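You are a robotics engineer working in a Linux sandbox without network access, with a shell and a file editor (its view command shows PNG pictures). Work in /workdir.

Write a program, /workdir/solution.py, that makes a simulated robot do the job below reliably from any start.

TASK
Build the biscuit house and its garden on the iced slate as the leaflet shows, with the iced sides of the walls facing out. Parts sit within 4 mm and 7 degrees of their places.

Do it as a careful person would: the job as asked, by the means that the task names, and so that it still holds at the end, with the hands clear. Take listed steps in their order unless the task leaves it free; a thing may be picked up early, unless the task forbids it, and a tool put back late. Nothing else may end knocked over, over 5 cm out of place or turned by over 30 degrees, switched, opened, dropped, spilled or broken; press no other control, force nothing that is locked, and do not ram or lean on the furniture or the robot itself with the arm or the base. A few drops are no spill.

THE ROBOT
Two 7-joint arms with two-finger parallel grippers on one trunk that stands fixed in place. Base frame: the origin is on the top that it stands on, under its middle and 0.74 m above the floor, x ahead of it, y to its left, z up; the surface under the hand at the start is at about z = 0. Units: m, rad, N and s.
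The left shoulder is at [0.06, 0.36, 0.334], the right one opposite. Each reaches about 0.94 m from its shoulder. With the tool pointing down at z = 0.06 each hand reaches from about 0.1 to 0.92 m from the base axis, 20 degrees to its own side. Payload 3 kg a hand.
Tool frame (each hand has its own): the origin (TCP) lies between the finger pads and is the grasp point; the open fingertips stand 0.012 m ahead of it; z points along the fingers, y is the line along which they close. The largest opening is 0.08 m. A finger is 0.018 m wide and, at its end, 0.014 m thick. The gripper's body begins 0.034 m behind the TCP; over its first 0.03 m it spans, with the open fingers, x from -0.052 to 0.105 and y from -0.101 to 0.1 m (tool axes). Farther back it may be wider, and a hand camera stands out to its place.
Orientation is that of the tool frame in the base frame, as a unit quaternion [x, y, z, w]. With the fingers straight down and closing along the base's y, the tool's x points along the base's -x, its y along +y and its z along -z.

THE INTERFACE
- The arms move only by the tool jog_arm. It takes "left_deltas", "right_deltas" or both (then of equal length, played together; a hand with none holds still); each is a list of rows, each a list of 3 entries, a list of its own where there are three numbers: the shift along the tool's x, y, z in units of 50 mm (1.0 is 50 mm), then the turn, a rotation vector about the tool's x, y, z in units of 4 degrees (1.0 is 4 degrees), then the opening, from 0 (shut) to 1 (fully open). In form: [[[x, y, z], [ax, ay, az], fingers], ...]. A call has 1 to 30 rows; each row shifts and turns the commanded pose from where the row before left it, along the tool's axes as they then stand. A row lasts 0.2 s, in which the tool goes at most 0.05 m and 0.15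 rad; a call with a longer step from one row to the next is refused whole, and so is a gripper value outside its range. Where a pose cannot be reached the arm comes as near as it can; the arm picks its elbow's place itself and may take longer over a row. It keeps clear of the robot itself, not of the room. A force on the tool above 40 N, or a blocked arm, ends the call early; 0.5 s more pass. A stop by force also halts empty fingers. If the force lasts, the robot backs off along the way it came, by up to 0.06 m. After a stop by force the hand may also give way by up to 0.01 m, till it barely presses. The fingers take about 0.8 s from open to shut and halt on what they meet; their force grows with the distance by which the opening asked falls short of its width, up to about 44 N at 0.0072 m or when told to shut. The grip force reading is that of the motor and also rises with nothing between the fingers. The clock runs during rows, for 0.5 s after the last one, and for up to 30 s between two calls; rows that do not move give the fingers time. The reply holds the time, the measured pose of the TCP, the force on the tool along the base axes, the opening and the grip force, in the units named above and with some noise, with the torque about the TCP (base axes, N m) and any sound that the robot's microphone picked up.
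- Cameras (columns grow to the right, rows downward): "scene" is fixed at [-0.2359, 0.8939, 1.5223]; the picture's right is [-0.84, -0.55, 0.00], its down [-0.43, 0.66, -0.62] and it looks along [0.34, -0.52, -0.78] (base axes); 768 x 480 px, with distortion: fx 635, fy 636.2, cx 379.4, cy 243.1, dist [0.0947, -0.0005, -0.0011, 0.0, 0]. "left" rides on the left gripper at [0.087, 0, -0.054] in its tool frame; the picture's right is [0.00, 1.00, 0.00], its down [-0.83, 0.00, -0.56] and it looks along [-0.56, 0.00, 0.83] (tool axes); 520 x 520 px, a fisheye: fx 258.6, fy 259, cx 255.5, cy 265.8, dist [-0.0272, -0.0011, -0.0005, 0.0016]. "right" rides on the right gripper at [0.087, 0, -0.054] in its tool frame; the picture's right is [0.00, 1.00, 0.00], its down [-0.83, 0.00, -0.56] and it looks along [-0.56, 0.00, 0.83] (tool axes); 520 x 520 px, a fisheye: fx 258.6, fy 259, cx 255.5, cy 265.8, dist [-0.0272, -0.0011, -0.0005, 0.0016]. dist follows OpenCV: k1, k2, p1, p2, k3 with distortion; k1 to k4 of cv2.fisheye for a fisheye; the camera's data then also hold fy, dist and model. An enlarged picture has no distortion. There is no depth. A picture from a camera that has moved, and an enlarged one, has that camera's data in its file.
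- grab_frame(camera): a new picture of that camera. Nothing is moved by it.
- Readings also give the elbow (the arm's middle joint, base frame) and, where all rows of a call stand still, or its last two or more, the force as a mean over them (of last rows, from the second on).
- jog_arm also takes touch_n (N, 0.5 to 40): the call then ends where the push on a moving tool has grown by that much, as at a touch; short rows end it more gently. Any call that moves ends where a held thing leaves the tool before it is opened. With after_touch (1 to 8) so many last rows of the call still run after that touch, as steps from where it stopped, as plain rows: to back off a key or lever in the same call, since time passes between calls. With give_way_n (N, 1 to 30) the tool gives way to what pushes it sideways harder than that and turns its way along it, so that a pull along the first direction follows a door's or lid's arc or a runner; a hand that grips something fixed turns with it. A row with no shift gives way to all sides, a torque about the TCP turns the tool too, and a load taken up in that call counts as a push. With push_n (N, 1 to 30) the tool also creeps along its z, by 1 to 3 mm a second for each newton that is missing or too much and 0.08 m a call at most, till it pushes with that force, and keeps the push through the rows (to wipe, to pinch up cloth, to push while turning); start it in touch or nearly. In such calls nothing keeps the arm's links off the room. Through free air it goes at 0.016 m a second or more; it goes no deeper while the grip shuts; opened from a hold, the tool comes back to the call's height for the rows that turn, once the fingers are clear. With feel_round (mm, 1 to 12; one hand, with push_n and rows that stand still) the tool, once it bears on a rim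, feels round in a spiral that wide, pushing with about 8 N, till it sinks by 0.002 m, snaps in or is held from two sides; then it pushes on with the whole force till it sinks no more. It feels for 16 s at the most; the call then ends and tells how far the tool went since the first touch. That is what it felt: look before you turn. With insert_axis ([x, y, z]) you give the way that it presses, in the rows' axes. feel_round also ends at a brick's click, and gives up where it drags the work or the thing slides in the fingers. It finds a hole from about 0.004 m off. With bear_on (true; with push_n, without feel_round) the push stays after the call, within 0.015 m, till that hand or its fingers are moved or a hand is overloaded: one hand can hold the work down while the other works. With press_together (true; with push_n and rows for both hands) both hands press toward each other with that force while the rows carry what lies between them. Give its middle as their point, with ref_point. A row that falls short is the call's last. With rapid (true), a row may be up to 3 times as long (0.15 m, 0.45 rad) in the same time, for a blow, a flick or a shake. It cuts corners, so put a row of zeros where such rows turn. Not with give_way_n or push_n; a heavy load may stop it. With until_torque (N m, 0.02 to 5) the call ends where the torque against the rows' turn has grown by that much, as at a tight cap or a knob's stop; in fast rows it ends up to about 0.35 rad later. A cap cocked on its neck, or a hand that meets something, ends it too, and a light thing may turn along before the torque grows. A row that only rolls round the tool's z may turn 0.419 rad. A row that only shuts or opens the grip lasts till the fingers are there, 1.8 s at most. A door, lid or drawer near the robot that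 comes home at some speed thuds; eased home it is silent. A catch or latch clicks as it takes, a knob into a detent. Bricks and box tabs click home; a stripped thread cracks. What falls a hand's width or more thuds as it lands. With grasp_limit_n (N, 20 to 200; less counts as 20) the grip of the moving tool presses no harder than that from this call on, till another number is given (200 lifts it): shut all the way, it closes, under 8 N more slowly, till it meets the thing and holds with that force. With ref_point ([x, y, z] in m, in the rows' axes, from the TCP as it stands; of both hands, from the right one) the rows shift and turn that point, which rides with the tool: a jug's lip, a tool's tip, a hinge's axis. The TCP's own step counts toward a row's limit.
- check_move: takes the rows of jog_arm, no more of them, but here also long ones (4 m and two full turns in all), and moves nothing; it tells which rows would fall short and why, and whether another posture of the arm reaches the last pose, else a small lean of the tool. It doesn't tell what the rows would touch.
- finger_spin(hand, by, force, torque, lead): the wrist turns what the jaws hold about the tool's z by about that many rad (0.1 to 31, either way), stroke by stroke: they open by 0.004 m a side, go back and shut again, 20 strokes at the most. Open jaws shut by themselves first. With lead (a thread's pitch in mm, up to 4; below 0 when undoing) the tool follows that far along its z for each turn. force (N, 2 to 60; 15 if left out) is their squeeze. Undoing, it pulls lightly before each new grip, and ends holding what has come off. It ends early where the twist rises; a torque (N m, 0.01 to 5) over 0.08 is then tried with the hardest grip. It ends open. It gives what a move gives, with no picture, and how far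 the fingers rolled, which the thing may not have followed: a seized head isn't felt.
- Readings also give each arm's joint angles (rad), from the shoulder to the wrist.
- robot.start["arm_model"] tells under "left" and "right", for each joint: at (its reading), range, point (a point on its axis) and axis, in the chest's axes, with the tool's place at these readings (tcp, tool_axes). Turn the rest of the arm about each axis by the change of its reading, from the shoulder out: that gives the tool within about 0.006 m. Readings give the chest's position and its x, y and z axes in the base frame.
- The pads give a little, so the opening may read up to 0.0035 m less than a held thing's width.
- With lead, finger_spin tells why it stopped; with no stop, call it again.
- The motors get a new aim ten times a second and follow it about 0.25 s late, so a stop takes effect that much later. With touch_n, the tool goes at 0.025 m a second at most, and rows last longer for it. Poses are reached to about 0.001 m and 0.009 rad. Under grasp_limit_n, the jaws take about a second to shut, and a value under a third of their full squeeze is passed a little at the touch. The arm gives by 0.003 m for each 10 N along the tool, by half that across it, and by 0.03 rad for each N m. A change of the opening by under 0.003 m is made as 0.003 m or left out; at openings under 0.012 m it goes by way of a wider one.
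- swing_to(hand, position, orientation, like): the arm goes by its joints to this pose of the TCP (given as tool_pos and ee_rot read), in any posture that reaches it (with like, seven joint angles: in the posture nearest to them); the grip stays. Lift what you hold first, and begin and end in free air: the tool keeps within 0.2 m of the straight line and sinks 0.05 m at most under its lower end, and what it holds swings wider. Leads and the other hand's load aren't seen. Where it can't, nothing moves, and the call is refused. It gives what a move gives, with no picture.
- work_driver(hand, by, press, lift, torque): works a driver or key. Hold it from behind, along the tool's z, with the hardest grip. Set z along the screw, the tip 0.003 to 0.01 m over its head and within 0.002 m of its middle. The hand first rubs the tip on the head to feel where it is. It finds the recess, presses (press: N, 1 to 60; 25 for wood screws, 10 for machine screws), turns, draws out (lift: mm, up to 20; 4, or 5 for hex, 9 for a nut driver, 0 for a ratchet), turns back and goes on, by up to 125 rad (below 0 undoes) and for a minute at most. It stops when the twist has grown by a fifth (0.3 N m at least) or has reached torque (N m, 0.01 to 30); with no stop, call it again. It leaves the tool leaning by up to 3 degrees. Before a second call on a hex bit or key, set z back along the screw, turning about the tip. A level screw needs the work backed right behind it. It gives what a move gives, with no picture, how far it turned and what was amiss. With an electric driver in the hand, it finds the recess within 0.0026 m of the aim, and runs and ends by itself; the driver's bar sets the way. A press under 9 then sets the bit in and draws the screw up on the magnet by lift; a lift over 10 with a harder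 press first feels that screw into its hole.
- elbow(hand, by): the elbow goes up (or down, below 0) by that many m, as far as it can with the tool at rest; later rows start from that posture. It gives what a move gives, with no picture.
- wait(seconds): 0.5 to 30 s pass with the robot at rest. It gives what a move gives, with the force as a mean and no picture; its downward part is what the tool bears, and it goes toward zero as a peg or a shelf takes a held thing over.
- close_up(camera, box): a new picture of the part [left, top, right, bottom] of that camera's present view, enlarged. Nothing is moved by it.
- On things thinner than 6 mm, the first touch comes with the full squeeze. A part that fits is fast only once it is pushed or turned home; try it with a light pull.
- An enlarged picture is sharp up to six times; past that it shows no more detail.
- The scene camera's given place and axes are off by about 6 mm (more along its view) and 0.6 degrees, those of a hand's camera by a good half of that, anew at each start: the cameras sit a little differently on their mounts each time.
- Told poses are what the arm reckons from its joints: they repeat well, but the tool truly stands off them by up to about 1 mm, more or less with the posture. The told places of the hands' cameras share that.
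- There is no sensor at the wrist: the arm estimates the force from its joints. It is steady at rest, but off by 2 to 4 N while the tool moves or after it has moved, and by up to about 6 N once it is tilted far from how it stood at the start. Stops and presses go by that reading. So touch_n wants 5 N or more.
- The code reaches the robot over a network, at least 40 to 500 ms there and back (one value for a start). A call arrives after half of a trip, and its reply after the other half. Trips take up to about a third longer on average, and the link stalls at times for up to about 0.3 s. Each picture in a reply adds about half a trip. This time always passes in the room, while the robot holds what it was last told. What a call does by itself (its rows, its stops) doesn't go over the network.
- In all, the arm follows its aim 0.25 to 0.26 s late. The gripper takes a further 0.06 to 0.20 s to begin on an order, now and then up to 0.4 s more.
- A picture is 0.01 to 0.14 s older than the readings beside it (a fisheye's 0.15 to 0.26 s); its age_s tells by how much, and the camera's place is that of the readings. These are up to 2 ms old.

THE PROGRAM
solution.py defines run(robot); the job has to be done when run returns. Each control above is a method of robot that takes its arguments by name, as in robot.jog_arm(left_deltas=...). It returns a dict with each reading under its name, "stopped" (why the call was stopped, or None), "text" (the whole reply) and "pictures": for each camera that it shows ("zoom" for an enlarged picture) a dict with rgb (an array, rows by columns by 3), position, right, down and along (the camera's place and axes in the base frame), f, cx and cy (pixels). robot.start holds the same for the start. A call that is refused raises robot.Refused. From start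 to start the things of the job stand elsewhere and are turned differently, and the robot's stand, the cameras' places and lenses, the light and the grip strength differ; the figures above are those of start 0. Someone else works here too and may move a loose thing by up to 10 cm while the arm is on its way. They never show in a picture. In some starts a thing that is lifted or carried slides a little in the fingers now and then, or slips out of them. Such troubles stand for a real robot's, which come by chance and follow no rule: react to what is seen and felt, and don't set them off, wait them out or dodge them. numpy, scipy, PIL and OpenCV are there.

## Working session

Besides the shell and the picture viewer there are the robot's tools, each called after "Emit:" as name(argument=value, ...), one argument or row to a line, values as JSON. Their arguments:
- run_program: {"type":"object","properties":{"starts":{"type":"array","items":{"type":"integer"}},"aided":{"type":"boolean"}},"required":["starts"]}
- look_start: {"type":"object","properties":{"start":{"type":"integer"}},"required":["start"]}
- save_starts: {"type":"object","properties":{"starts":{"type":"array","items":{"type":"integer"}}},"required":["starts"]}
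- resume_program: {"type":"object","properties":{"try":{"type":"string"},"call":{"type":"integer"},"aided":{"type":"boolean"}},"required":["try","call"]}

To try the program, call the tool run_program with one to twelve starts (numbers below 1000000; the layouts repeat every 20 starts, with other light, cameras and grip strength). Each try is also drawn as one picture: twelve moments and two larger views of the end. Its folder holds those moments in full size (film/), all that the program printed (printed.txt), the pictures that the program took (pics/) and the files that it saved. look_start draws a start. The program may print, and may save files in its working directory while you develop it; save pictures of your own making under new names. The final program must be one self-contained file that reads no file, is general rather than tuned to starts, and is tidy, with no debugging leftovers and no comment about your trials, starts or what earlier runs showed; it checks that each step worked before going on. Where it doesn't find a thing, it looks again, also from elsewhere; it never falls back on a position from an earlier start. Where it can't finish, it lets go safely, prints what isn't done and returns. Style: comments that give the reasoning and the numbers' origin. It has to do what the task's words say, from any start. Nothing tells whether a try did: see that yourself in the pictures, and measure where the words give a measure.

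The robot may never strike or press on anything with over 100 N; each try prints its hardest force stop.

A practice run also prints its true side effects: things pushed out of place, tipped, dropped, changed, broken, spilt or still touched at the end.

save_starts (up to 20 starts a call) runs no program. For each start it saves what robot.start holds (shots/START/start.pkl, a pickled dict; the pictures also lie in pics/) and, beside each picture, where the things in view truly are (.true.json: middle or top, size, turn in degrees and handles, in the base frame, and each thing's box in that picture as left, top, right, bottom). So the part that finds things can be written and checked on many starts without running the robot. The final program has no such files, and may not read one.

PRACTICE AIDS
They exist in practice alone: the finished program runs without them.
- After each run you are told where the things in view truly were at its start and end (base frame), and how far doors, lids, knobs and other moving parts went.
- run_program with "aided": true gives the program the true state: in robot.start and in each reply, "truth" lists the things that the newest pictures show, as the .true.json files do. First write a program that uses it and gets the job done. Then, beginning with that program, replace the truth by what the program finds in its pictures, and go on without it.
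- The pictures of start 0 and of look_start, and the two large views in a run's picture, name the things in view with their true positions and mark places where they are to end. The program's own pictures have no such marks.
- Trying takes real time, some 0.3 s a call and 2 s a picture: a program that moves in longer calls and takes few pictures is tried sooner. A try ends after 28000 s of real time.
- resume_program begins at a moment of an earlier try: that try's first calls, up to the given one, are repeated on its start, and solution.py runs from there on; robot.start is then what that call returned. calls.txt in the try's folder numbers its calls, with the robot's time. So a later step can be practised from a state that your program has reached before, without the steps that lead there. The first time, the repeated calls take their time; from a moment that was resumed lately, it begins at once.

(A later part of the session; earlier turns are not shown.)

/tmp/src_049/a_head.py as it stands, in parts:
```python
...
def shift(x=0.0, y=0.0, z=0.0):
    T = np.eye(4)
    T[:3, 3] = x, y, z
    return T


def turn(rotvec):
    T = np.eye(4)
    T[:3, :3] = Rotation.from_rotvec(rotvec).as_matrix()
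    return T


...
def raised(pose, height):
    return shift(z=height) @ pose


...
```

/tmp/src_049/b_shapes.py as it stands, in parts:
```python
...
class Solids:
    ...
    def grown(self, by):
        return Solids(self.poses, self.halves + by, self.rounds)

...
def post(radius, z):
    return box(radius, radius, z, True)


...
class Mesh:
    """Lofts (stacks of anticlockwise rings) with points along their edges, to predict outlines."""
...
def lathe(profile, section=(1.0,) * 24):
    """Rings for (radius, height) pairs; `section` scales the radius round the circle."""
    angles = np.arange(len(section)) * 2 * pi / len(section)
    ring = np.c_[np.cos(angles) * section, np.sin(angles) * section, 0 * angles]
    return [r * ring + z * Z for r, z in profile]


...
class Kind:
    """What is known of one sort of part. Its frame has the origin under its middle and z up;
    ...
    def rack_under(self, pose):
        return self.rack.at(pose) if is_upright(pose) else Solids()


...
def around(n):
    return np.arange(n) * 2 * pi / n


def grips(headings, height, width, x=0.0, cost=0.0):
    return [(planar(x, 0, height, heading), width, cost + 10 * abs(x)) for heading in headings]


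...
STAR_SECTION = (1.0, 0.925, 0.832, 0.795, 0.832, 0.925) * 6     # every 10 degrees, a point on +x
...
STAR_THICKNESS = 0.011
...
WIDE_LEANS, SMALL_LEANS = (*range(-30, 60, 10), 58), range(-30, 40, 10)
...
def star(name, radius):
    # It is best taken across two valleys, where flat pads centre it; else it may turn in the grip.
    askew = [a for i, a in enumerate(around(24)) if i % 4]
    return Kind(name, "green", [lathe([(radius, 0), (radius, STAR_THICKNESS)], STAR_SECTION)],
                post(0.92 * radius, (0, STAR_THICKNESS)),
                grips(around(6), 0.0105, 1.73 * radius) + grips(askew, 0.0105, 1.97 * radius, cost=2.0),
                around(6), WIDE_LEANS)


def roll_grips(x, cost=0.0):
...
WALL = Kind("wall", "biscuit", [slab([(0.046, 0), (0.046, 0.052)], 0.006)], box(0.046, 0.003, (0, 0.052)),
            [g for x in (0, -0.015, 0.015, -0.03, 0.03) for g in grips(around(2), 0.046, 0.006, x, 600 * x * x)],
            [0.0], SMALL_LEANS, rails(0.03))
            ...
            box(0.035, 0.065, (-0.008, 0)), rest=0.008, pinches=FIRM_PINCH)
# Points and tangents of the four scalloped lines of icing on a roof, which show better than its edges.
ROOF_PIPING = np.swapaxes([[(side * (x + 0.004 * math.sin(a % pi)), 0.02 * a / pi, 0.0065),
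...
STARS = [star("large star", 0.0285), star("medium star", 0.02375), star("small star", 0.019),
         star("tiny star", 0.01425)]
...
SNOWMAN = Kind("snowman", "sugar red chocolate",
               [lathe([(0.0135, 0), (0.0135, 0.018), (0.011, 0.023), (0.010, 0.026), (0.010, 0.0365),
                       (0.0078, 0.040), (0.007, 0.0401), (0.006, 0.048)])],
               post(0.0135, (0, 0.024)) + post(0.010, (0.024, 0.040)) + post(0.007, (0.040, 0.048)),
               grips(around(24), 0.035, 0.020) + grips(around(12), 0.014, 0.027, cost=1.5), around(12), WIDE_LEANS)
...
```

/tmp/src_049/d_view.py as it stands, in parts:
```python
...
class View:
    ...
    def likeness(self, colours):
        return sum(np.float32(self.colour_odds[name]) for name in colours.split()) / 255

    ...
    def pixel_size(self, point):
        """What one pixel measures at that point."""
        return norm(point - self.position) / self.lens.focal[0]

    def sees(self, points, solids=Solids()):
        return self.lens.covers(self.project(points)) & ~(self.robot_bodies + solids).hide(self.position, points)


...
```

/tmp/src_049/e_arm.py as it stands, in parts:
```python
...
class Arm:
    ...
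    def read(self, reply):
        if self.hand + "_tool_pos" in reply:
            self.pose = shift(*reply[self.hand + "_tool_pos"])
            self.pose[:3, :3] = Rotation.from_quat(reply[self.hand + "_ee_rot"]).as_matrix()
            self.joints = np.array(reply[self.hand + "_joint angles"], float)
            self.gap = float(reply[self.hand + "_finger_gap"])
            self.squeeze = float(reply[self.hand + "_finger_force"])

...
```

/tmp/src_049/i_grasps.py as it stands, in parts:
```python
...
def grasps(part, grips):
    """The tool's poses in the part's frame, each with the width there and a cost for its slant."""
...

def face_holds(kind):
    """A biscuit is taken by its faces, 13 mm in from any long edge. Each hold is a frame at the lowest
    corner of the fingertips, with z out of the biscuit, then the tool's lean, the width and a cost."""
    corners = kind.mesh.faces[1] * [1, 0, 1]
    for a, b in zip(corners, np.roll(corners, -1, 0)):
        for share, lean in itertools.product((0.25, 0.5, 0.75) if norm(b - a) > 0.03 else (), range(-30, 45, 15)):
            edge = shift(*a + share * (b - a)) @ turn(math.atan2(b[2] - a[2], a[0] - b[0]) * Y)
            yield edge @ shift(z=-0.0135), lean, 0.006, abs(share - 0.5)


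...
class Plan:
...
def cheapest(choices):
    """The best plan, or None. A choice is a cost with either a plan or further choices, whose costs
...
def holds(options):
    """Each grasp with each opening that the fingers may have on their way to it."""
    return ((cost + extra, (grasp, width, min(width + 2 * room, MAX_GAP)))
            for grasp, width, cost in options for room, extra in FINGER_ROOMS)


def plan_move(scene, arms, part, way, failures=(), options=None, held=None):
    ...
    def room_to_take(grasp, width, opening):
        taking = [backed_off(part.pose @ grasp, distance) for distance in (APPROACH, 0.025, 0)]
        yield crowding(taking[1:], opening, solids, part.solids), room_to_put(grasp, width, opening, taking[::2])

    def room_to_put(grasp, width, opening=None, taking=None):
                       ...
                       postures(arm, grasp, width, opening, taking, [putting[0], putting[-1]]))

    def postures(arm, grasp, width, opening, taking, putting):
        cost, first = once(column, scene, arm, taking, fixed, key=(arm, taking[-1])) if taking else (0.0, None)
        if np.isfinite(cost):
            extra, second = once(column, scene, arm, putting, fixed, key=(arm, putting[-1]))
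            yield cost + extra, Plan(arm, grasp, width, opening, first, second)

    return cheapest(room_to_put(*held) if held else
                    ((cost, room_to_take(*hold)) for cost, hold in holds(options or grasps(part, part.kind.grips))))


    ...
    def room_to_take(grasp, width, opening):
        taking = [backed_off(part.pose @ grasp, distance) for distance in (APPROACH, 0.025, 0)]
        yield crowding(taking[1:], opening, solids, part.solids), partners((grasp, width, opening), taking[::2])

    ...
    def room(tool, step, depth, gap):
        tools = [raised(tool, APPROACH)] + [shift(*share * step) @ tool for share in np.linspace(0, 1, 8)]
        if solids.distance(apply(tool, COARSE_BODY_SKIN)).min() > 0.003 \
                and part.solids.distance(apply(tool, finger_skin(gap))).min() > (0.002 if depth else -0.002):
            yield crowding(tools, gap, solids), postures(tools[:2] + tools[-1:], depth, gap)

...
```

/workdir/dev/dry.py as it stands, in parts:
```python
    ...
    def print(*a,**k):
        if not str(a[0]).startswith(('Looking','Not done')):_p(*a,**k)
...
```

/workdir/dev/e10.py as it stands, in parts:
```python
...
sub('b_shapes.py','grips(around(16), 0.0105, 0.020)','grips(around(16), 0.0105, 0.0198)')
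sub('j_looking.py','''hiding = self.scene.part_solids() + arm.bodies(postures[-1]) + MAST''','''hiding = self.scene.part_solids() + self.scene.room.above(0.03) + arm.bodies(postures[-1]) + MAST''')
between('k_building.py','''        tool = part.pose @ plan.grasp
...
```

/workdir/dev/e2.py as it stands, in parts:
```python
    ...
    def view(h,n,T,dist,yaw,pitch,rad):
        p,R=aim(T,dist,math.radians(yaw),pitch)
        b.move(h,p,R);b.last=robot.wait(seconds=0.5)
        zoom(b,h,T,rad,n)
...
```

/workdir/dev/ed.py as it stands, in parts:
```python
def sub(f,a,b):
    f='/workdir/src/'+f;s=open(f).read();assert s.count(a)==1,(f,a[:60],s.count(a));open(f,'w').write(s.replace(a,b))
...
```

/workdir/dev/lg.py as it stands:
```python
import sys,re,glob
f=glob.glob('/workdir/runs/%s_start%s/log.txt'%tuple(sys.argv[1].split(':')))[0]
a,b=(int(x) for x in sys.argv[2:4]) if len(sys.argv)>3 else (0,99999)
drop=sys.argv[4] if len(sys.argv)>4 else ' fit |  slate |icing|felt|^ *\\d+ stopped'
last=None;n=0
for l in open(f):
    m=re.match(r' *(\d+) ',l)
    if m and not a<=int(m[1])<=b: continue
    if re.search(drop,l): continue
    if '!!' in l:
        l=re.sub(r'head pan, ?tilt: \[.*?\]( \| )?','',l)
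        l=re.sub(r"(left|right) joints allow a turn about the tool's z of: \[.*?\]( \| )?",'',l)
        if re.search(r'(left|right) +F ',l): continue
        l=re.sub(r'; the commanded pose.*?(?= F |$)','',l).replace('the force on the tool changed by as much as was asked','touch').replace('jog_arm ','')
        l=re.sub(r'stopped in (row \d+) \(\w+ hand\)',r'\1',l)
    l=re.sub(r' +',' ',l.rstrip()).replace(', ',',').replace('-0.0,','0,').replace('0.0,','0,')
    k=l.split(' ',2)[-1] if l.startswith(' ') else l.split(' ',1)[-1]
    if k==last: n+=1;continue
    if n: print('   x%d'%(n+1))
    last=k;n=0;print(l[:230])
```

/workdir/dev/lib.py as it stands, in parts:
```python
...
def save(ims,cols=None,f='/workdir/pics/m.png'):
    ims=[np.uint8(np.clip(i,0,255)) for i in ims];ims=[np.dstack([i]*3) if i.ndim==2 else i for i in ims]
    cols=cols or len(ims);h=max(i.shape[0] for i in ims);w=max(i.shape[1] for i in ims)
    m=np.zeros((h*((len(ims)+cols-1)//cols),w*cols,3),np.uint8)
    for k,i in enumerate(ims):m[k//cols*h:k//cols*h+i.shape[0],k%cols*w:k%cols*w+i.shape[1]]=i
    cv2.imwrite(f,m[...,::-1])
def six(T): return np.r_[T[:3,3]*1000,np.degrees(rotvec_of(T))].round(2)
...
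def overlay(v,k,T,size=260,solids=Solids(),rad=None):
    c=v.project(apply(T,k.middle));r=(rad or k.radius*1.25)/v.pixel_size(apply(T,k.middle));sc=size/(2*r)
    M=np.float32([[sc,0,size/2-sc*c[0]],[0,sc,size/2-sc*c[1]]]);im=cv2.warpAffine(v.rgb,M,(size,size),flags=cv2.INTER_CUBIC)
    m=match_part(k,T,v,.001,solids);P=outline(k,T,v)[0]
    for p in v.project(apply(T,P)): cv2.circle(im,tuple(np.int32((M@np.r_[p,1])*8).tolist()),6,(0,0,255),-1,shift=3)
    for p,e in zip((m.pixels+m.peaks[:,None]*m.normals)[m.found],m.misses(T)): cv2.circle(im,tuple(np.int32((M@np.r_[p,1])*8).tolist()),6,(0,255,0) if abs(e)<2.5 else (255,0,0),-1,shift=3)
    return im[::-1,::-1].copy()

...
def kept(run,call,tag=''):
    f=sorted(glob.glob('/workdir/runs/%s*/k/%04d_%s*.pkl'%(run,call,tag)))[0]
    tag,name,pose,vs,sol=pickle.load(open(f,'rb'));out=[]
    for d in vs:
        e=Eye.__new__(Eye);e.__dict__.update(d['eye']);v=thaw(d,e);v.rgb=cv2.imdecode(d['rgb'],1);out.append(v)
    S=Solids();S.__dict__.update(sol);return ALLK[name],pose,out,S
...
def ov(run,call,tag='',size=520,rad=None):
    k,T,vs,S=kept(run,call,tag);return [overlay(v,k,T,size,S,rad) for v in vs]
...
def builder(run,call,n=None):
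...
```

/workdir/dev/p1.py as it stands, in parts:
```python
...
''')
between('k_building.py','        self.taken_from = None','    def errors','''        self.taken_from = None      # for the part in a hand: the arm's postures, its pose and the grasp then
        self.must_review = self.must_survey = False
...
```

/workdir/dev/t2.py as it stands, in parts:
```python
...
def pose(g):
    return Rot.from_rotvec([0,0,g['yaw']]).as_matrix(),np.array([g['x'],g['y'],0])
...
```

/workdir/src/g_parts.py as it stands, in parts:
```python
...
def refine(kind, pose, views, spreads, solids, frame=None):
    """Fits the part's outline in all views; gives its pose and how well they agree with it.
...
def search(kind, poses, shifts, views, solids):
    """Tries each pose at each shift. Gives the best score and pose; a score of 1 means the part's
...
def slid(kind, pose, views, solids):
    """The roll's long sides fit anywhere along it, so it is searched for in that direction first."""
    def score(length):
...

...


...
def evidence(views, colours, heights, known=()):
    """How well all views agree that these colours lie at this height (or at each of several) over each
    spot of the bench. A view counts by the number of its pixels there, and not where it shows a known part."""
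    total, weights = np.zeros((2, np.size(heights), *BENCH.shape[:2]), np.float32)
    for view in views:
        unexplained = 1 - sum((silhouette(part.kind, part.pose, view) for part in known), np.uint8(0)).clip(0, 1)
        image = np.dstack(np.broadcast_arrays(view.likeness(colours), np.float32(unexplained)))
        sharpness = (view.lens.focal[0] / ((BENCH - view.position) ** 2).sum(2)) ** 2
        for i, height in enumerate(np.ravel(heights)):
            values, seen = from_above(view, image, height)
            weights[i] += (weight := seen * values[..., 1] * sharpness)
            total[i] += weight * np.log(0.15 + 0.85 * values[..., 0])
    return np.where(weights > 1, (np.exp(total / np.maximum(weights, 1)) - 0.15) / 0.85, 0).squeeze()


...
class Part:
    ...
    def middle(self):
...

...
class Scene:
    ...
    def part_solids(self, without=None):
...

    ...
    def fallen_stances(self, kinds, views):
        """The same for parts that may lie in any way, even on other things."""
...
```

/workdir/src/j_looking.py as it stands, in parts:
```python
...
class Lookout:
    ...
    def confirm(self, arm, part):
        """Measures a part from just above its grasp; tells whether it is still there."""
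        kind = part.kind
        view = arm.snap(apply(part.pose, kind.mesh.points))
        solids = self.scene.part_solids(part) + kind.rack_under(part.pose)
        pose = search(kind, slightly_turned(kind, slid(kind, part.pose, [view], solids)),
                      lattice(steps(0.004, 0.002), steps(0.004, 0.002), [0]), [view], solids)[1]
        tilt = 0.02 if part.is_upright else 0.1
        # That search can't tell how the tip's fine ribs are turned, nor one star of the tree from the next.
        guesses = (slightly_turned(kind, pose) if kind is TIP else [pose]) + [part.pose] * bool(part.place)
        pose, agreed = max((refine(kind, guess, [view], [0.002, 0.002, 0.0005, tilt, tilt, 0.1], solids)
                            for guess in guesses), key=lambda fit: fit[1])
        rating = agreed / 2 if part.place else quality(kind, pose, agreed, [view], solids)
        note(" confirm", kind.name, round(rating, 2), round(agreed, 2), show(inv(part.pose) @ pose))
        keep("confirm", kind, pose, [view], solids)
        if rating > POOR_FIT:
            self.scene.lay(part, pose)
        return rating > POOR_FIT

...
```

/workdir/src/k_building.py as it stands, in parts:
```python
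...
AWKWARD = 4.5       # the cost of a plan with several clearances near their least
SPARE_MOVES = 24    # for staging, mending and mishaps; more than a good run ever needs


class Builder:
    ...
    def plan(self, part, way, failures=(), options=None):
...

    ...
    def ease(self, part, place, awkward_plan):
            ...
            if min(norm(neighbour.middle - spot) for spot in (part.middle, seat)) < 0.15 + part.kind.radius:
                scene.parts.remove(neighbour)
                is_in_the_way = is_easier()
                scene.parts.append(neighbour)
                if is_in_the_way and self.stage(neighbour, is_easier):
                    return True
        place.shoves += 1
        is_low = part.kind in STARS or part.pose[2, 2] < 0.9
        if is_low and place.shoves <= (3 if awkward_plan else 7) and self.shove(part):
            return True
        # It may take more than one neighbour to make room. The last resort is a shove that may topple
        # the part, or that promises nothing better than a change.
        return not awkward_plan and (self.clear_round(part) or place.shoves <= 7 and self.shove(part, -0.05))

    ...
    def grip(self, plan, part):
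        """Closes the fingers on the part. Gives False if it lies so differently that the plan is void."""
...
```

```bash
cd /workdir && export OMP_NUM_THREADS=1 && sed -n 120,168p src/b_shapes.py; cat > /tmp/v.py <<'E'
exec(open('/workdir/dev/lib.py').read())
K=STARS[0];base=list(K.grips)
for R in ['048_start144','048_start149','048_start151','049_start152','049_start154','049_start159','049_start167'][int(sys.argv[1])::2]:
    out=[]
    L=open('/workdir/runs/%s/log.txt'%R).read()
    m=re.search(r'(\d+) == FILL medium star',L)
    b,P=builder(R,int(m[1]));pl=P[8];part=pl.part
    for extra in ([(raised(f,.0055),w,c+3) for f,w,c in base],[(raised(f,z)@shift(x),w,c+3) for f,w,c in base[:6] for x in(-.014,.014) for z in (0,.005)],None):
        K.grips=base+(extra or []);r=''
        if extra is None:b.scene.parts=[p for p in b.scene.parts if p.place or not p.kind.is_loose]
        for a in (-14,-8,8,14):
            part.pose=b.scene.slate@pl.pose@turn(radians(a)*Z)
            way=[raised(pl.pose,.002)]*2+[pl.pose]
            p=b.plan(part,way);r+=' %.0f'%p.cost if p else ' X'
        out.append(r)
    print(R,' |'.join(out),six(b.scene.slate),flush=True)
E
(python /tmp/v.py 0 > /tmp/a0 & python /tmp/v.py 1 > /tmp/a1; wait; cat /tmp/a0 /tmp/a1 | sort)
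```

```text
class Mesh:
    """Lofts (stacks of anticlockwise rings) with points along their edges, to predict outlines."""

    def __init__(self, lofts, spacing=0.002):
        self.faces = []
        for rings in map(np.array, lofts):
            self.faces += [rings[0][::-1], rings[-1]]
            for low, high in zip(rings, rings[1:]):
                self.faces += [np.array([low[i - 1], low[i], high[i], high[i - 1]])
                               for i in range(len(low))]
        edges = {}
        for face in self.faces:
            normal = unit(np.cross(face, np.roll(face, -1, 0)).sum(0))
            for a, b in zip(face, np.roll(face, -1, 0)):
                edges.setdefault(tuple(sorted([tuple(a), tuple(b)])), []).append(normal)
        rows = []
        for (a, b), normals in edges.items():
            a, b = np.array(a), np.array(b)
            n = max(1, round(norm(b - a) / spacing))
            rows += [[a + (b - a) * (i + 0.5) / n, unit(b - a), *normals] for i in range(n)]
        self.points, self.tangents, self.normals_a, self.normals_b = np.swapaxes(rows, 0, 1)


def lathe(profile, section=(1.0,) * 24):
    """Rings for (radius, height) pairs; `section` scales the radius round the circle."""
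    angles = np.arange(len(section)) * 2 * pi / len(section)
    ring = np.c_[np.cos(angles) * section, np.sin(angles) * section, 0 * angles]
    return [r * ring + z * Z for r, z in profile]


def slab(right_half, thickness):
    """An upright biscuit from the right half of its outline (x, z)."""
    outline = list(right_half) + [(-x, z) for x, z in reversed(right_half) if x > 0]
    return [[(x, y, z) for x, z in outline] for y in (thickness / 2, -thickness / 2)]


class Kind:
    """What is known of one sort of part. Its frame has the origin under its middle and z up;
    the icing of a wall or gable is on its -y side.

    grips: (frame between the pads, width there, cost). turns: the angles about its z that leave it
    looking the same. leans: those of the tool, in degrees, that suit it. rack: what holds it on its
    board, so high above that as `rest` says; a part without one may lie about anywhere. pinches: for
    a part that 20 N would dent, by how much the opening falls short of its width, try by try.
    """

    def __init__(self, name, colours, lofts, solids, grips, turns, leans, rack=None, rest=0.0, pinches=()):
        self.name, self.colours, self.mesh, self.solids = name, colours, Mesh(lofts), solids
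        self.grips, self.turns, self.leans, self.pinches = grips, turns, np.radians(leans), pinches
048_start144  X X X X | X X X X | X X X X [320.81  51.67   0.86   0.36   0.12 -22.52]
048_start149  8 6 8 8 | 6 6 5 5 | X 6 8 X [307.25  62.15   1.09   0.01  -0.13 175.12]
048_start151  8 5 6 7 | 7 5 5 5 | X 5 X X [282.51 -48.59   0.11   0.25   0.1  145.12]
049_start152  10 9 10 12 | 8 7 8 8 | X X 10 X [265.85 -45.13   0.     0.     0.   178.17]
049_start154  X X X X | X X X X | X X X X [327.92  70.97   0.29  -0.28   0.1  -11.27]
049_start159  X X X X | X X X X | X X X X [335.57  62.11   0.63  -0.27   0.14   8.51]
049_start167  X X X X | X X X X | X X X X [317.71  52.1    0.46   0.25  -0.01 -27.85]
```

```bash
cd /workdir && export OMP_NUM_THREADS=1 && cat > /tmp/e.py <<'E'
exec(open('/workdir/dev/ed.py').read())
sub('b_shapes.py','''    # It is best taken across two valleys, where flat pads centre it; else it may turn in the grip.
    askew = [a for i, a in enumerate(around(24)) if i % 4]
    return Kind(name, "green", [lathe([(radius, 0), (radius, STAR_THICKNESS)], STAR_SECTION)],
                post(0.92 * radius, (0, STAR_THICKNESS)),
                grips(around(6), 0.0105, 1.73 * radius) + grips(askew, 0.0105, 1.97 * radius, cost=2.0),
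                around(6), WIDE_LEANS)''','''    # It is best taken across two valleys, where flat pads centre it; else it may turn in the grip.
    # Once it is on the stick, the palm may only get past that if the pads take two points at its side.
    square = grips(around(6), 0.0105, 1.73 * radius)
    askew = grips([a for i, a in enumerate(around(24)) if i % 4], 0.0105, 1.97 * radius, cost=2.0)
    aside = [(frame @ shift(x, 0, 0.004), width, 5.0) for frame, width, _ in square for x in (-radius / 2, radius / 2)]
    return Kind(name, "green", [lathe([(radius, 0), (radius, STAR_THICKNESS)], STAR_SECTION)],
                post(0.92 * radius, (0, STAR_THICKNESS)), square + askew + aside * (radius > 0.025),
                around(6), WIDE_LEANS)''')
E
python /tmp/e.py; cat dev/p14.py; cat dev/mk.sh; cat resume.txt dev/resume.txt 2>/dev/null
```

```text
import glob
RESUME=eval(open("/workdir/dev/resume.txt").read())[int(os.getcwd().split("start")[-1].split("_")[0])]
MAXT[0]=0
def prepare(self):
    f=[x for x in sorted(glob.glob('/workdir/runs/%s/k/*_state.pkl'%RESUME[0])) if int(x.split('/')[-1][:4])<=RESUME[1]][-1]
    load_state(self,f)
Builder.prepare=prepare
_fill2=Builder.fill
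def fill2(self,place):
    if self.places.index(place)>=RESUME[2]:
        self.review();raise Cap()
    return _fill2(self,place)
Builder.fill=fill2
_run2=run
def run(robot):
    s=dict(robot.start);s.update(robot.wait(seconds=.5));s['pictures']={h:robot.grab_frame(camera=h)['pictures'][h] for h in HANDS}
    if 'arm_model' not in s: print('no model');s['arm_model']=pickle.load(open('/workdir/shots/0/start.pkl','rb'))['arm_model']
    robot.start=s;_run2(robot)
cd /workdir && cat src/*.py dev/hooks.py $1 > solution.py && python -c "import ast;ast.parse(open('solution.py').read())" && python -m pyflakes solution.py 2>/dev/null | grep -v redefinition | head
{124:('044_start124',58,2),125:('043_start125',463,12),136:('043_start136',634,12),137:('043_start137',459,4),126:('043_start126',586,7),67:('034_start67',122,1),63:('034_start63',180,2),65:('034_start65',153,2),68:('034_start68',246,2)}
```

```bash
cd /workdir && export OMP_NUM_THREADS=1 && cat > /tmp/e.py <<'E'
exec(open('/workdir/dev/ed.py').read())
sub('b_shapes.py','''# Points and tangents of the four scalloped''','''ROOF.mesh.faces += Mesh([lathe([(0.009, 0.006), (0.009, 0.026)])]).faces        # the knob, for what it hides
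# Points and tangents of the four scalloped''')
E
python /tmp/e.py; grep -n "mesh.faces" src/*.py | cut -c1-140; cat > /tmp/v.py <<'E'
exec(open('/workdir/dev/lib.py').read())
R='049_start158'
for call in (414,917):
    k,T,vs,S=kept(R,call,'remeasure-42_wafer');seat=slid(k,T,vs,S)
    p,a=refine(k,seat,vs,[0.0015, 0.0015, 0.001, 0.02, 0.02, 0.08],S,frame=seat@shift(z=.005));print(six(inv(T)@p),a)
for R,call in (('049_start158',334),('049_start158',272),('049_start158',316)):
    k,T,vs,S=kept(R,call,'remeasure-*_roof')
    p,a=refine(k,T,vs,[0.0015, 0.0015, 0.001, 0.02, 0.02, 0.08],S,frame=T@shift(z=.005));print(six(inv(T)@p),a)
R='049_start160'
k,T,vs,S=kept(R,1129,'survey');b,P=builder(R,1129)
def note(*a):print(*a)
list(b.scene.fallen_stances([SNOWMAN],vs))
E
python /tmp/v.py; echo "{152:('049_start152',481,9),157:('049_start157',299,4)}" > dev/resume.txt; grep -n "def load_state" -A16 dev/hooks.py; sh dev/mk.sh dev/p14.py
```

```text
src/b_shapes.py:252:ROOF.mesh.faces += Mesh([lathe([(0.009, 0.006), (0.009, 0.026)])]).faces        # the knob, for what it hides
src/g_parts.py:14:    corners = view.project(apply(pose, np.concatenate(kind.mesh.faces)))
src/g_parts.py:16:    for face in np.split(corners, np.cumsum([len(f) for f in kind.mesh.faces])[:-1]):
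src/i_grasps.py:54:    corners = kind.mesh.faces[1] * [1, 0, 1]
[-33.13   0.01   0.03   0.05  -0.4    0.01] 0.9708333333333333
[-34.15  -0.     0.09  -0.07   0.56   0.47] 0.8329238329238329
[-0.   -0.    0.    0.    0.01  0.  ] 0.845460399227302
[ 0.11  0.06 -0.39  0.26 -0.75  0.05] 0.868421052631579
[-0. -0.  0.  0. -0. -0.] 0.9173228346456693
fallen snowman 0.65 [ 0.37  -0.067  0.081] [ 0.94  0.31 -0.12]
fallen snowman 0.63 [ 0.373 -0.064  0.083] [0.74 0.63 0.22]
fallen snowman 0.59 [ 0.349 -0.049  0.11 ] [0.52 0.78 0.35]
fallen snowman 0.56 [ 0.364 -0.068  0.083] [ 0.82 -0.07 -0.57]
fallen snowman 0.55 [ 0.335 -0.048  0.11 ] [-0.84  0.55 -0.04]
fallen snowman 0.54 [ 0.337 -0.051  0.109] [-0.94  0.13 -0.32]
42:def load_state(b,f):
43-    d=pickle.load(open(f,'rb'));s=b.scene;P=all_places(b);K={p.kind.name:p.kind for p in P}
44-    for a,e in zip(b.arms,d['eyes']):a.eye.correction,a.eye.white=e
45-    s.left_edge=.57;s.slate,s.boards,s.area=d['slate'],d['boards'],d['area'];s.racks=Solids();s.racks.__dict__.update(d['racks']);s.room=Solids();s.room.__dict__.update(d['room'])
46-    s.parts=[]
47-    for p,x in zip(P,d['done']):p.part=x or None
48-    for n,T,i in d['parts']:
49-        p=Part(K[n],T);s.parts.append(p)
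50-        if i is not None:p.place=P[i];P[i].part=p;P[i].is_done=True
51-    return d
52-_fill=Builder.fill
53-def fill(self,place):
54-    dump_state(self);note('== FILL',place.kind.name,'clock',CLOCK[0],'real',round(time.time()-T0));return _fill(self,place)
55-Builder.fill=fill
56-def layout(robot):
57-    return min(range(20),key=lambda n:norm(np.subtract(pickle.load(open('/workdir/shots/%d/start.pkl'%n,'rb'))['left_tool_pos'],robot.start['left_tool_pos'])))
58-_run=run
```

```bash
cd /workdir && export OMP_NUM_THREADS=1 && cat > /tmp/e.py <<'E'
exec(open('/workdir/dev/ed.py').read())
sub('g_parts.py','''        image = np.dstack(np.broadcast_arrays(view.likeness(colours), np.float32(unexplained)))
''','''        image = np.dstack(np.broadcast_arrays(view.likeness(colours), np.float32(unexplained)))
        image[..., 1] = cv2.erode(image[..., 1], np.ones((7, 7)))
''')
E
python /tmp/e.py; cat > /tmp/v.py <<'E'
exec(open('/workdir/dev/lib.py').read())
R='049_start160'
def note(*a):print(*a)
for c in (1052,1129):
    k,T,vs,S=kept(R,c,'survey');b,P=builder(R,c)
    list(b.scene.fallen_stances([SNOWMAN],vs))
E
python /tmp/v.py
```

```text
fallen snowman 0.69 [ 0.331 -0.056  0.103] [-0.87  0.47 -0.12]
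fallen snowman 0.66 [ 0.371 -0.067  0.088] [ 0.86  0.38 -0.34]
fallen snowman 0.66 [ 0.335 -0.058  0.105] [-0.94  0.08 -0.34]
fallen snowman 0.63 [ 0.346 -0.055  0.109] [0.43 0.79 0.43]
fallen snowman 0.63 [ 0.327 -0.063  0.095] [0.13 0.7  0.7 ]
fallen snowman 0.62 [ 0.343 -0.055  0.111] [0.72 0.68 0.1 ]
fallen snowman 0.67 [ 0.372 -0.065  0.083] [0.82 0.54 0.17]
fallen snowman 0.66 [ 0.365 -0.069  0.088] [ 0.79  0.23 -0.56]
fallen snowman 0.64 [ 0.363 -0.067  0.09 ] [ 0.66  0.02 -0.75]
fallen snowman 0.63 [ 0.366 -0.07   0.086] [ 0.75  0.61 -0.25]
fallen snowman 0.6 [ 0.348 -0.053  0.11 ] [0.44 0.82 0.37]
fallen snowman 0.59 [ 0.372 -0.066  0.083] [0.59 0.58 0.56]
```

```bash
cd /workdir && cat > /tmp/e.py <<'E'
exec(open('/workdir/dev/ed.py').read())
sub('g_parts.py','''        image[..., 1] = cv2.erode(image[..., 1], np.ones((7, 7)))
''','')
sub('b_shapes.py','''ROOF.mesh.faces += Mesh([lathe([(0.009, 0.006), (0.009, 0.026)])]).faces        # the knob, for what it hides
''','')
E
python /tmp/e.py; sed -i 's/^    load_state(self,f)$/    load_state(self,f);self.must_review=len(RESUME)>3/' dev/p14.py; echo "{152:('049_start152',481,9,1),157:('049_start157',299,4)}" > dev/resume.txt; sh dev/mk.sh dev/p14.py
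```

```text
(no output)
```

Emit:
resume_program(
  try="049_start157",
  call=299,
)

```text
start 157: the program ran to its end; ended at 549 s after 9 calls; force stops 0; side effects: none; picture: runs/050_start157/film.png
truly, at the start (base frame, m): iced slate middle [0.281, -0.042, 0.014], turned -168.0 degrees; door gable middle [0.345, 0.302, 0.054], turned -90.0 degrees; biscuit wall middle [0.345, 0.173, 0.036], turned -90.0 degrees; biscuit roof middle [0.37, -0.265, 0.031], turned -90.0 degrees; biscuit fence middle [0.275, 0.338, 0.026], turned -90.0 degrees; round window gable middle [0.41, 0.302, 0.054], turned -90.0 degrees; biscuit wall middle [0.41, 0.173, 0.036], turned -90.0 degrees; biscuit roof middle [0.37, -0.36, 0.031], turned -90.0 degrees; biscuit fence middle [0.275, 0.258, 0.026], turned -90.0 degrees; wafer roll middle [0.209, 0.295, 0.024], turned 0.0 degrees; sugar snowman middle [0.153, 0.225, 0.024], turned 91.0 degrees; chocolate stick middle [0.41, -0.445, 0.046], turned -90.0 degrees; large star biscuit middle [0.233, -0.23, 0.016], turned -114.0 degrees; medium star biscuit middle [0.23, -0.393, 0.016], turned -90.0 degrees; small star biscuit middle [0.23, -0.332, 0.016], turned -90.0 degrees; tiny star biscuit middle [0.23, -0.45, 0.016], turned -90.0 degrees
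truly, at the end (base frame, m): iced slate middle [0.281, -0.042, 0.014], turned -168.0 degrees; door gable middle [0.317, -0.01, 0.06], turned -169.0 degrees; biscuit wall middle [0.283, -0.068, 0.042], turned -78.0 degrees; biscuit roof middle [0.37, -0.265, 0.031], turned -90.0 degrees; biscuit fence middle [0.275, 0.338, 0.026], turned -90.0 degrees; round window gable middle [0.338, -0.108, 0.06], turned 12.0 degrees; biscuit wall middle [0.436, -0.013, 0.024], turned 92.0 degrees; biscuit roof middle [0.37, -0.36, 0.031], turned -90.0 degrees; biscuit fence middle [0.275, 0.258, 0.026], turned -90.0 degrees; wafer roll middle [0.209, 0.295, 0.024], turned 0.0 degrees; sugar snowman middle [0.153, 0.225, 0.024], turned 91.0 degrees; chocolate stick middle [0.41, -0.445, 0.046], turned -90.0 degrees; large star biscuit middle [0.233, -0.23, 0.016], turned -114.0 degrees; medium star biscuit middle [0.23, -0.393, 0.016], turned -90.0 degrees; small star biscuit middle [0.23, -0.332, 0.016], turned -90.0 degrees; tiny star biscuit middle [0.23, -0.45, 0.016], turned -90.0 degrees
Looking again: the wall is no longer where it was seen.
dev cap
```

```bash
cd /workdir && sed -n 1,75p src/b_shapes.py && cat > /tmp/e.py <<'E'
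exec(open('/workdir/dev/ed.py').read())
sub('j_looking.py','''        solids = self.scene.part_solids(part) + kind.rack_under(part.pose)
''','''        solids = self.scene.part_solids(part) + kind.rack_under(part.pose) + self.scene.room.grown(-0.006)
''')
E
python /tmp/e.py; sed -i 's/^MAXT\[0\]=0/MAXT[0]=2/' dev/p14.py; sh dev/mk.sh dev/p14.py
```

```text
# ---------------------------------------------------------------- solids, for clearance and sight

class Solids:
    """Boxes and upright cylinders: a pose, half sizes and a flag for round ones each."""

    def __init__(self, poses=(), halves=(), rounds=()):
        self.poses = np.reshape(poses, (-1, 4, 4))
        self.halves = np.reshape(halves, (-1, 3))
        self.rounds = np.array(rounds, bool)

    def __add__(self, other):
        return Solids(np.r_[self.poses, other.poses], np.r_[self.halves, other.halves],
                      np.r_[self.rounds, other.rounds])

    def at(self, T):
        return Solids(T @ self.poses, self.halves, self.rounds)

    def grown(self, by):
        return Solids(self.poses, self.halves + by, self.rounds)

    def only(self, keep):
        return Solids(self.poses[keep], self.halves[keep], self.rounds[keep])

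    def near(self, point, reach):
        return self.only(self.distances(point[None])[:, 0] < reach)

    def beyond(self, point, reach):
        return self.only(self.distances(point[None])[:, 0] >= reach)

    def above(self, height):
        """The solids that reach higher than this."""
        return self.only(self.poses[:, 2, 3] + (np.abs(self.poses[:, 2, :3]) * self.halves).sum(1) > height)

    def _local(self, points):
        return (points - self.poses[:, None, :3, 3]) @ self.poses[:, :3, :3]

    def distances(self, points):
        """Signed distance of every point (columns) from every solid (rows)."""
        local = np.abs(self._local(points))
        local[self.rounds, :, 0] = np.hypot(local[self.rounds, :, 0], local[self.rounds, :, 1])
        local[self.rounds, :, 1] = 0
        over = local - self.halves[:, None]
        x, y, z = over[..., 0], over[..., 1], over[..., 2]
        out = np.sqrt(np.maximum(x, 0) ** 2 + np.maximum(y, 0) ** 2 + np.maximum(z, 0) ** 2)
        return out + np.minimum(np.maximum(np.maximum(x, y), z), 0)

    def distance(self, points):
        flat = np.reshape(points, (-1, 3))
        return self.distances(flat).min(0, initial=1.0).reshape(np.shape(points)[:-1])

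    def hide(self, eye, points, grow=0.001):
        """Which points are hidden from the eye (slab test; the last 2 mm of a ray don't count)."""
        start = self._local(eye[None])
        step = self._local(points - 0.002 * unit(points - eye)) - start + 1e-12
        half = self.halves[:, None] + grow
        a, b = (-half - start) / step, (half - start) / step
        enter, leave = np.minimum(a, b).max(2), np.maximum(a, b).min(2)
        return ((enter < leave) & (enter < 1) & (leave > 0)).any(0)

    def skin(self, spacing):
        """Points all over the solids' faces."""
        out = []
        for T, half, is_round in zip(self.poses, self.halves, self.rounds):
            axes = [np.linspace(-1, 1, int(2 * h / spacing) + 2) for h in half]
            grid = np.stack(np.meshgrid(*axes), -1).reshape(-1, 3)
            grid = grid[np.abs(grid).max(1) > 0.999]
            if is_round:
                grid[:, :2] /= np.maximum(norm(grid[:, :2], axis=1, keepdims=True), 1)
            out.append(apply(T, grid * half))
        return np.concatenate(out)


def box(x, y, z, is_round=False):
    """A box from its ranges; a single number r stands for -r to r."""
```

Emit:
resume_program(
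  try="049_start157",
  call=299,
)

```text
start 157: the program ran to its end; ended at 1479 s after 495 calls; force stops 0; side effects: none; picture: runs/051_start157/film.png
truly, at the start (base frame, m): iced slate middle [0.281, -0.042, 0.014], turned -168.0 degrees; door gable middle [0.345, 0.302, 0.054], turned -90.0 degrees; biscuit wall middle [0.345, 0.173, 0.036], turned -90.0 degrees; biscuit roof middle [0.37, -0.265, 0.031], turned -90.0 degrees; biscuit fence middle [0.275, 0.338, 0.026], turned -90.0 degrees; round window gable middle [0.41, 0.302, 0.054], turned -90.0 degrees; biscuit wall middle [0.41, 0.173, 0.036], turned -90.0 degrees; biscuit roof middle [0.37, -0.36, 0.031], turned -90.0 degrees; biscuit fence middle [0.275, 0.258, 0.026], turned -90.0 degrees; wafer roll middle [0.209, 0.295, 0.024], turned 0.0 degrees; sugar snowman middle [0.153, 0.225, 0.024], turned 91.0 degrees; chocolate stick middle [0.41, -0.445, 0.046], turned -90.0 degrees; large star biscuit middle [0.233, -0.23, 0.016], turned -114.0 degrees; medium star biscuit middle [0.23, -0.393, 0.016], turned -90.0 degrees; small star biscuit middle [0.23, -0.332, 0.016], turned -90.0 degrees; tiny star biscuit middle [0.23, -0.45, 0.016], turned -90.0 degrees
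truly, at the end (base frame, m): iced slate middle [0.281, -0.042, 0.014], turned -168.0 degrees; door gable middle [0.317, -0.01, 0.06], turned -169.0 degrees; biscuit wall middle [0.283, -0.068, 0.042], turned -78.0 degrees; biscuit roof middle [0.37, -0.265, 0.031], turned -90.0 degrees; biscuit fence middle [0.275, 0.338, 0.026], turned -90.0 degrees; round window gable middle [0.338, -0.108, 0.06], turned 12.0 degrees; biscuit wall middle [0.429, 0.015, 0.003], turned 102.0 degrees; biscuit roof middle [0.37, -0.36, 0.031], turned -90.0 degrees; biscuit fence middle [0.275, 0.258, 0.026], turned -90.0 degrees; wafer roll middle [0.209, 0.295, 0.024], turned 0.0 degrees; sugar snowman middle [0.153, 0.225, 0.024], turned 91.0 degrees; chocolate stick middle [0.41, -0.445, 0.046], turned -90.0 degrees; large star biscuit middle [0.233, -0.23, 0.016], turned -114.0 degrees; medium star biscuit middle [0.23, -0.393, 0.016], turned -90.0 degrees; small star biscuit middle [0.23, -0.332, 0.016], turned -90.0 degrees; tiny star biscuit middle [0.23, -0.45, 0.016], turned -90.0 degrees
Looking again: no grasp suits the wall.
Looking again: no grasp suits the wall.
Stopped: no grasp suits the wall.
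dev cap
```

```bash
cd /workdir && export OMP_NUM_THREADS=1; python dev/lg.py 051:157 0 100000 'held|pinch|slate|exact|fallen|remeasure|loose|JUDGE|watcher|icing|fit [^w]|fit wafer' | cut -c1-170 | tail -50; cat > /tmp/v.py <<'E'
exec(open('/workdir/dev/lib.py').read())
R='051_start157'
cs=[int(f.split('/')[-1][:4]) for f in sorted(glob.glob('/workdir/runs/%s/k/*confirm*'%R))]
ims=[ov(R,c,'confirm',330,.08)[0] for c in cs]
c=[int(f.split('/')[-1][:4]) for f in sorted(glob.glob('/workdir/runs/%s/k/*survey*'%R))][-1]
k,T,vs,S=kept(R,c,'survey');b,P=builder(R,c)
w=[p for p in b.scene.parts if p.kind is WALL and not p.place][0]
vs=sorted((v for v in vs if v.sees(w.middle[None])[0]),key=lambda v:v.pixel_size(w.middle))[:10-len(ims)]
ims+=[overlay(v,WALL,w.pose,330,rad=.12) for v in vs]
save(ims,5)
E
python /tmp/v.py
```

```text
 115 fit wall 0.43 [0.455 0.0112 0.0269] True
 115 fit wall 0.43 [0.4076 0.0015 0.0078] False
 115 fit wall 0.43 [0.455 0.0112 0.0269] False
 115 fit wall 0.43 [0.4076 0.0015 0.0079] False
 115 == FILL wall clock 748.8 real 275
 115 SHOVE wall left 5.76 [0. 0.06 0. ] [446.5 -82.2 71.9 140.0 11.6 25.0] 0.08
 121 confirm wall 0.65 0.9 [3.4 -0.6 1.0 -0.3 -0.6 0.7]
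 173 fit wall 0.44 [0.4054 0.0047 0.01 ] True
 173 fit wall 0.43 [0.4071 0.0026 0.0074] False
 173 fit wall 0.43 [0.4547 0.0123 0.0259] False
 173 fit wall 0.42 [0.4547 0.0123 0.0259] False
 173 == FILL wall clock 871.7 real 407
 173 SHOVE wall right 8.07 [-0.016 0.058 0. ] [447.2 -79.8 70.6 140.0 11.6 25.0] 0.08
 176 confirm wall 0.67 0.9 [1.6 -1.2 0.0 -2.2 -2.3 -1.3]
 229 fit wall 0.44 [0.4549 0.0144 0.0239] True
 229 fit wall 0.42 [0.4065 0.0045 0.0075] False
 229 fit wall 0.42 [0.4549 0.0144 0.0238] False
 229 fit wall 0.42 [0.4065 0.0045 0.0075] False
 229 == FILL wall clock 981.3 real 516
 229 SHOVE wall left 10.31 [-0.016 0.058 0. ] [447.9 -79.3 68.0 140.0 11.6 25.0] 0.08
 235 confirm wall 0.55 0.87 [3.1 0.5 1.4 0.6 -0.5 0.5]
 287 fit wall 0.42 [0.4551 0.0174 0.0198] True
 287 fit wall 0.42 [0.4551 0.0174 0.0198] False
 287 fit wall 0.42 [0.4055 0.0073 0.0078] False
   x2
 287 == FILL wall clock 1101.3 real 645
 287 SHOVE wall right 2.28 [-0.03 0.052 0. ] [385.3 28.6 39.2 111.7 -91.5 34.0] 0.08
 290 confirm wall 0.84 1.0 [0.8 -1.3 0.8 -0.6 -0.2 0.1]
 292 touch [0.3 0.5 -3.4 0.0 0.0 0.0]
 344 fit wall 0.47 [0.4551 0.0181 0.0114] True
 344 fit wall 0.46 [0.4041 0.0085 0.0142] False
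 344 fit wall 0.44 [0.4553 0.018 0.0113] False
 344 == FILL wall clock 1215.1 real 761
 344 SHOVE wall right 1.67 [-0.015 0.026 0. ] [405.5 -6.9 53.1 145.9 -24.5 14.1] 0.08
 347 confirm wall 0.61 0.82 [1.9 -1.8 -1.3 -3.6 -2.0 4.0]
 349 touch [0.3 -0.3 -4.6 0.0 0.0 0.0]
 400 fit wall 0.42 [0.4543 0.0197 0.0028] True
 400 fit wall 0.42 [0.4543 0.0196 0.0029] False
 400 fit wall 0.41 [0.4043 0.0092 0.0129] False
   x2
 400 == FILL wall clock 1324.0 real 873
 400 TROUBLE no grasp suits the wall
 446 fit wall 0.44 [0.4544 0.0194 0.0027] True
 446 == FILL wall clock 1404.5 real 948
 446 TROUBLE no grasp suits the wall
 492 fit wall 0.45 [0.4544 0.0195 0.0025] True
 492 == FILL wall clock 1478.0 real 1019
 492 TROUBLE no grasp suits the wall
 493 CAP
 493 END real 1022 cpu 239 MB 387
```

View /workdir/pics/m.png

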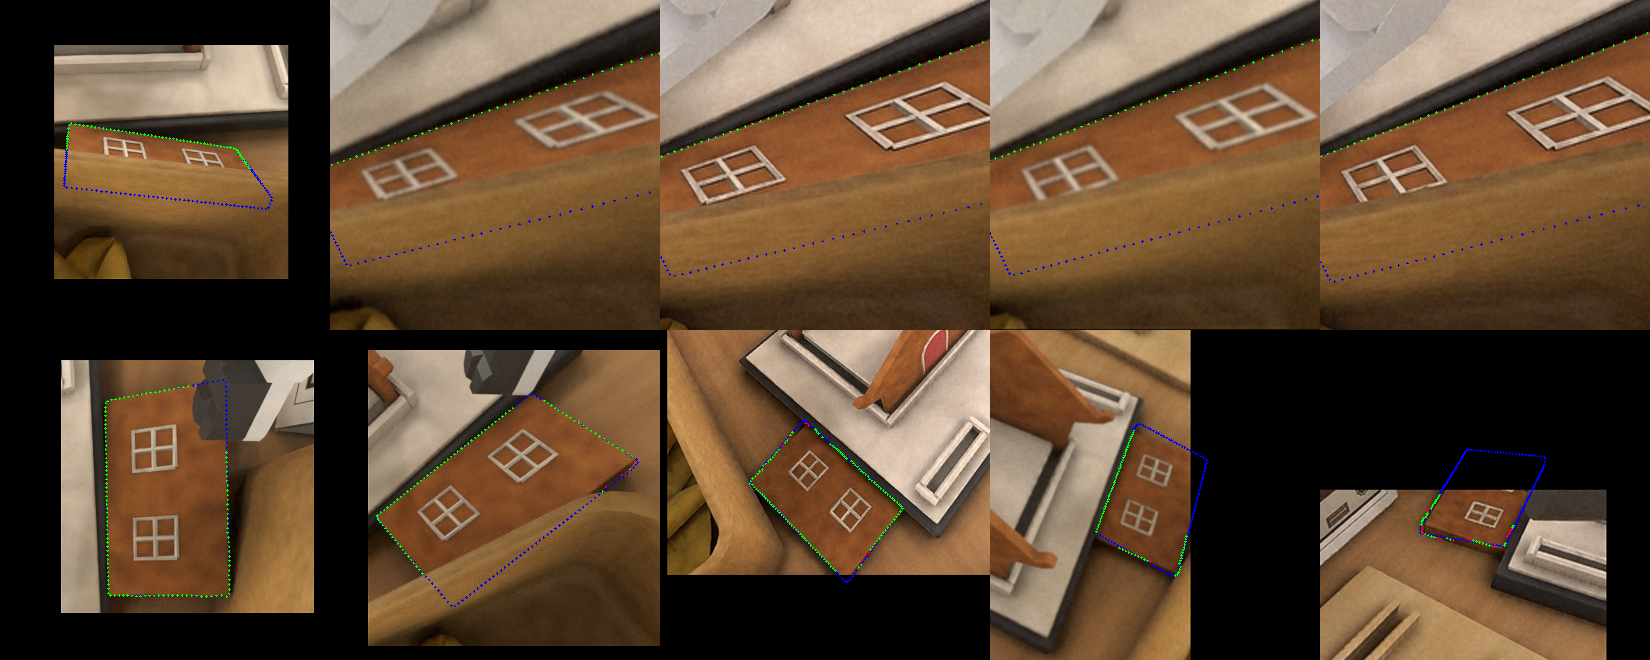

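```bash
cd /workdir && export OMP_NUM_THREADS=1; cat /tmp/e2.py; cat > /tmp/e.py <<'E'
exec(open('/workdir/dev/ed.py').read())
sub('k_building.py','''place.shoves <= (3 if awkward_plan else 7) and''','''place.shoves <= (3 if awkward_plan else MOST_SHOVES) and''')
sub('k_building.py','''place.shoves <= 7 and''','''place.shoves <= MOST_SHOVES and''')
sub('k_building.py','''SPARE_MOVES = 24    # for staging, mending and mishaps; more than a good run ever needs
''','''SPARE_MOVES = 32    # two for each part, for staging, mending and mishaps
MOST_SHOVES = 14    # a part that is wedged gives way by only a few millimetres at a time
''')
E
python /tmp/e.py; time python /tmp/e2.py 051_start157 400
```

```text
import sys;sys.path.insert(0,'/workdir/dev')
import lib
from lib import *
lib.note=lambda *w:print('  ',*w,flush=True)
lib.show=lambda T:str(six(T).round(0))
def go(run,call,n=6):
    b,P=builder(run,call);place=next(p for p in P if not p.part);t=time.time()
    print(run,place.kind.name,[(p.kind.name,six(p.pose).round(0)) for p in b.scene.parts if p.kind is place.kind])
    def grip(plan,p):
        b._p=p;b._plan=plan;return True
    def set_down(post,tool): b.scene.lay(b._p,tool@inv(b._plan.grasp))
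    def shove(p,g=.005):
        plan,step=plan_shove(b.scene,b.arms,p,g)
        print('   SHOVE',step,g)
        if plan:
            p.pose=shift(*step)@p.pose
            if len(set(b.scene.floor(apply(p.pose,p.kind.mesh.points))))==1 or b.scene.floor(p.middle)>0:p.pose=lying_flat(p)
            b.scene.lay(p,p.pose)
        return bool(plan)
    done=[]
    b.grip=grip;b.lift=lambda a:0;b.set_down=set_down;b.shove=shove
    b.hand_over=lambda plan,place:plan;b.deliver=lambda plan,place:done.append(1)
    for i in range(n):
        try:b.fill(place)
        except Trouble as e:print('   T',e);break
        print('   t',round(time.time()-t),flush=True)
        if done:break
if __name__=='__main__': go(sys.argv[1],int(sys.argv[2]))
051_start157 wall [('wall', array([283., -68.,  15.,  -0.,   0., -78.])), ('wall', array([454.,  20.,   3., -56., -69.,  83.]))]
   SHOVE None 0.005
   SHOVE [0.   0.03 0.  ] -0.05
   t 10
   SHOVE None 0.005
   SHOVE None -0.05
   T no grasp suits the wall
real	0m15.165s
user	0m14.623s
sys	0m0.369s
```

```bash
cd /workdir && export OMP_NUM_THREADS=1; cat > /tmp/e.py <<'E'
exec(open('/workdir/dev/ed.py').read())
sub('b_shapes.py','''    # Once it is on the stick, the palm may only get past that if the pads take two points at its side.
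    square = grips(around(6), 0.0105, 1.73 * radius)
    askew = grips([a for i, a in enumerate(around(24)) if i % 4], 0.0105, 1.97 * radius, cost=2.0)
    aside = [(frame @ shift(x, 0, 0.004), width, 5.0) for frame, width, _ in square for x in (-radius / 2, radius / 2)]
    return Kind(name, "green", [lathe([(radius, 0), (radius, STAR_THICKNESS)], STAR_SECTION)],
                post(0.92 * radius, (0, STAR_THICKNESS)), square + askew + aside * (radius > 0.025),
                around(6), WIDE_LEANS)''','''    askew = [a for i, a in enumerate(around(24)) if i % 4]
    return Kind(name, "green", [lathe([(radius, 0), (radius, STAR_THICKNESS)], STAR_SECTION)],
                post(0.92 * radius, (0, STAR_THICKNESS)),
                grips(around(6), 0.0105, 1.73 * radius) + grips(askew, 0.0105, 1.97 * radius, cost=2.0),
                around(6), WIDE_LEANS)''')
sub('i_grasps.py','''def face_holds(kind):''','''def side_grips(part):
    """Once a star is on the stick, the palm may only get past that if the pads take two points at its side."""
    return [(frame @ shift(side * part.kind.radius / 2, 0, 0.004), width, 4.0) for side in (1, -1)
            for frame, width, cost in part.kind.grips if part.place and part.kind in STARS and not cost]


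def face_holds(kind):''')
sub('i_grasps.py','''    return cheapest(room_to_put(*held) if held else
                    ((cost, room_to_take(*hold)) for cost, hold in holds(options or grasps(part, part.kind.grips))))''','''    if held:
        return cheapest(room_to_put(*held))
    return cheapest((cost, room_to_take(*hold))
                    for cost, hold in holds(options or grasps(part, part.kind.grips + side_grips(part))))''')
E
python /tmp/e.py; cat > /tmp/v.py <<'E'
exec(open('/workdir/dev/lib.py').read())
b,P=builder('049_start152',481);pl=P[8];p=b.plan(pl.part,[raised(pl.pose,.002)]*2+[pl.pose]);print(p.cost,six(p.grasp))
E
python /tmp/v.py; sh dev/mk.sh; rm -rf /tmp/src_052; cp -r src /tmp/src_052; df -h /workdir | tail -1
```

```text
9.4302380291591 [   8.09  -14.02   20.89  -76.37 -132.27  -20.46]
/dev/vda        252G   25G   57G  31% /
```

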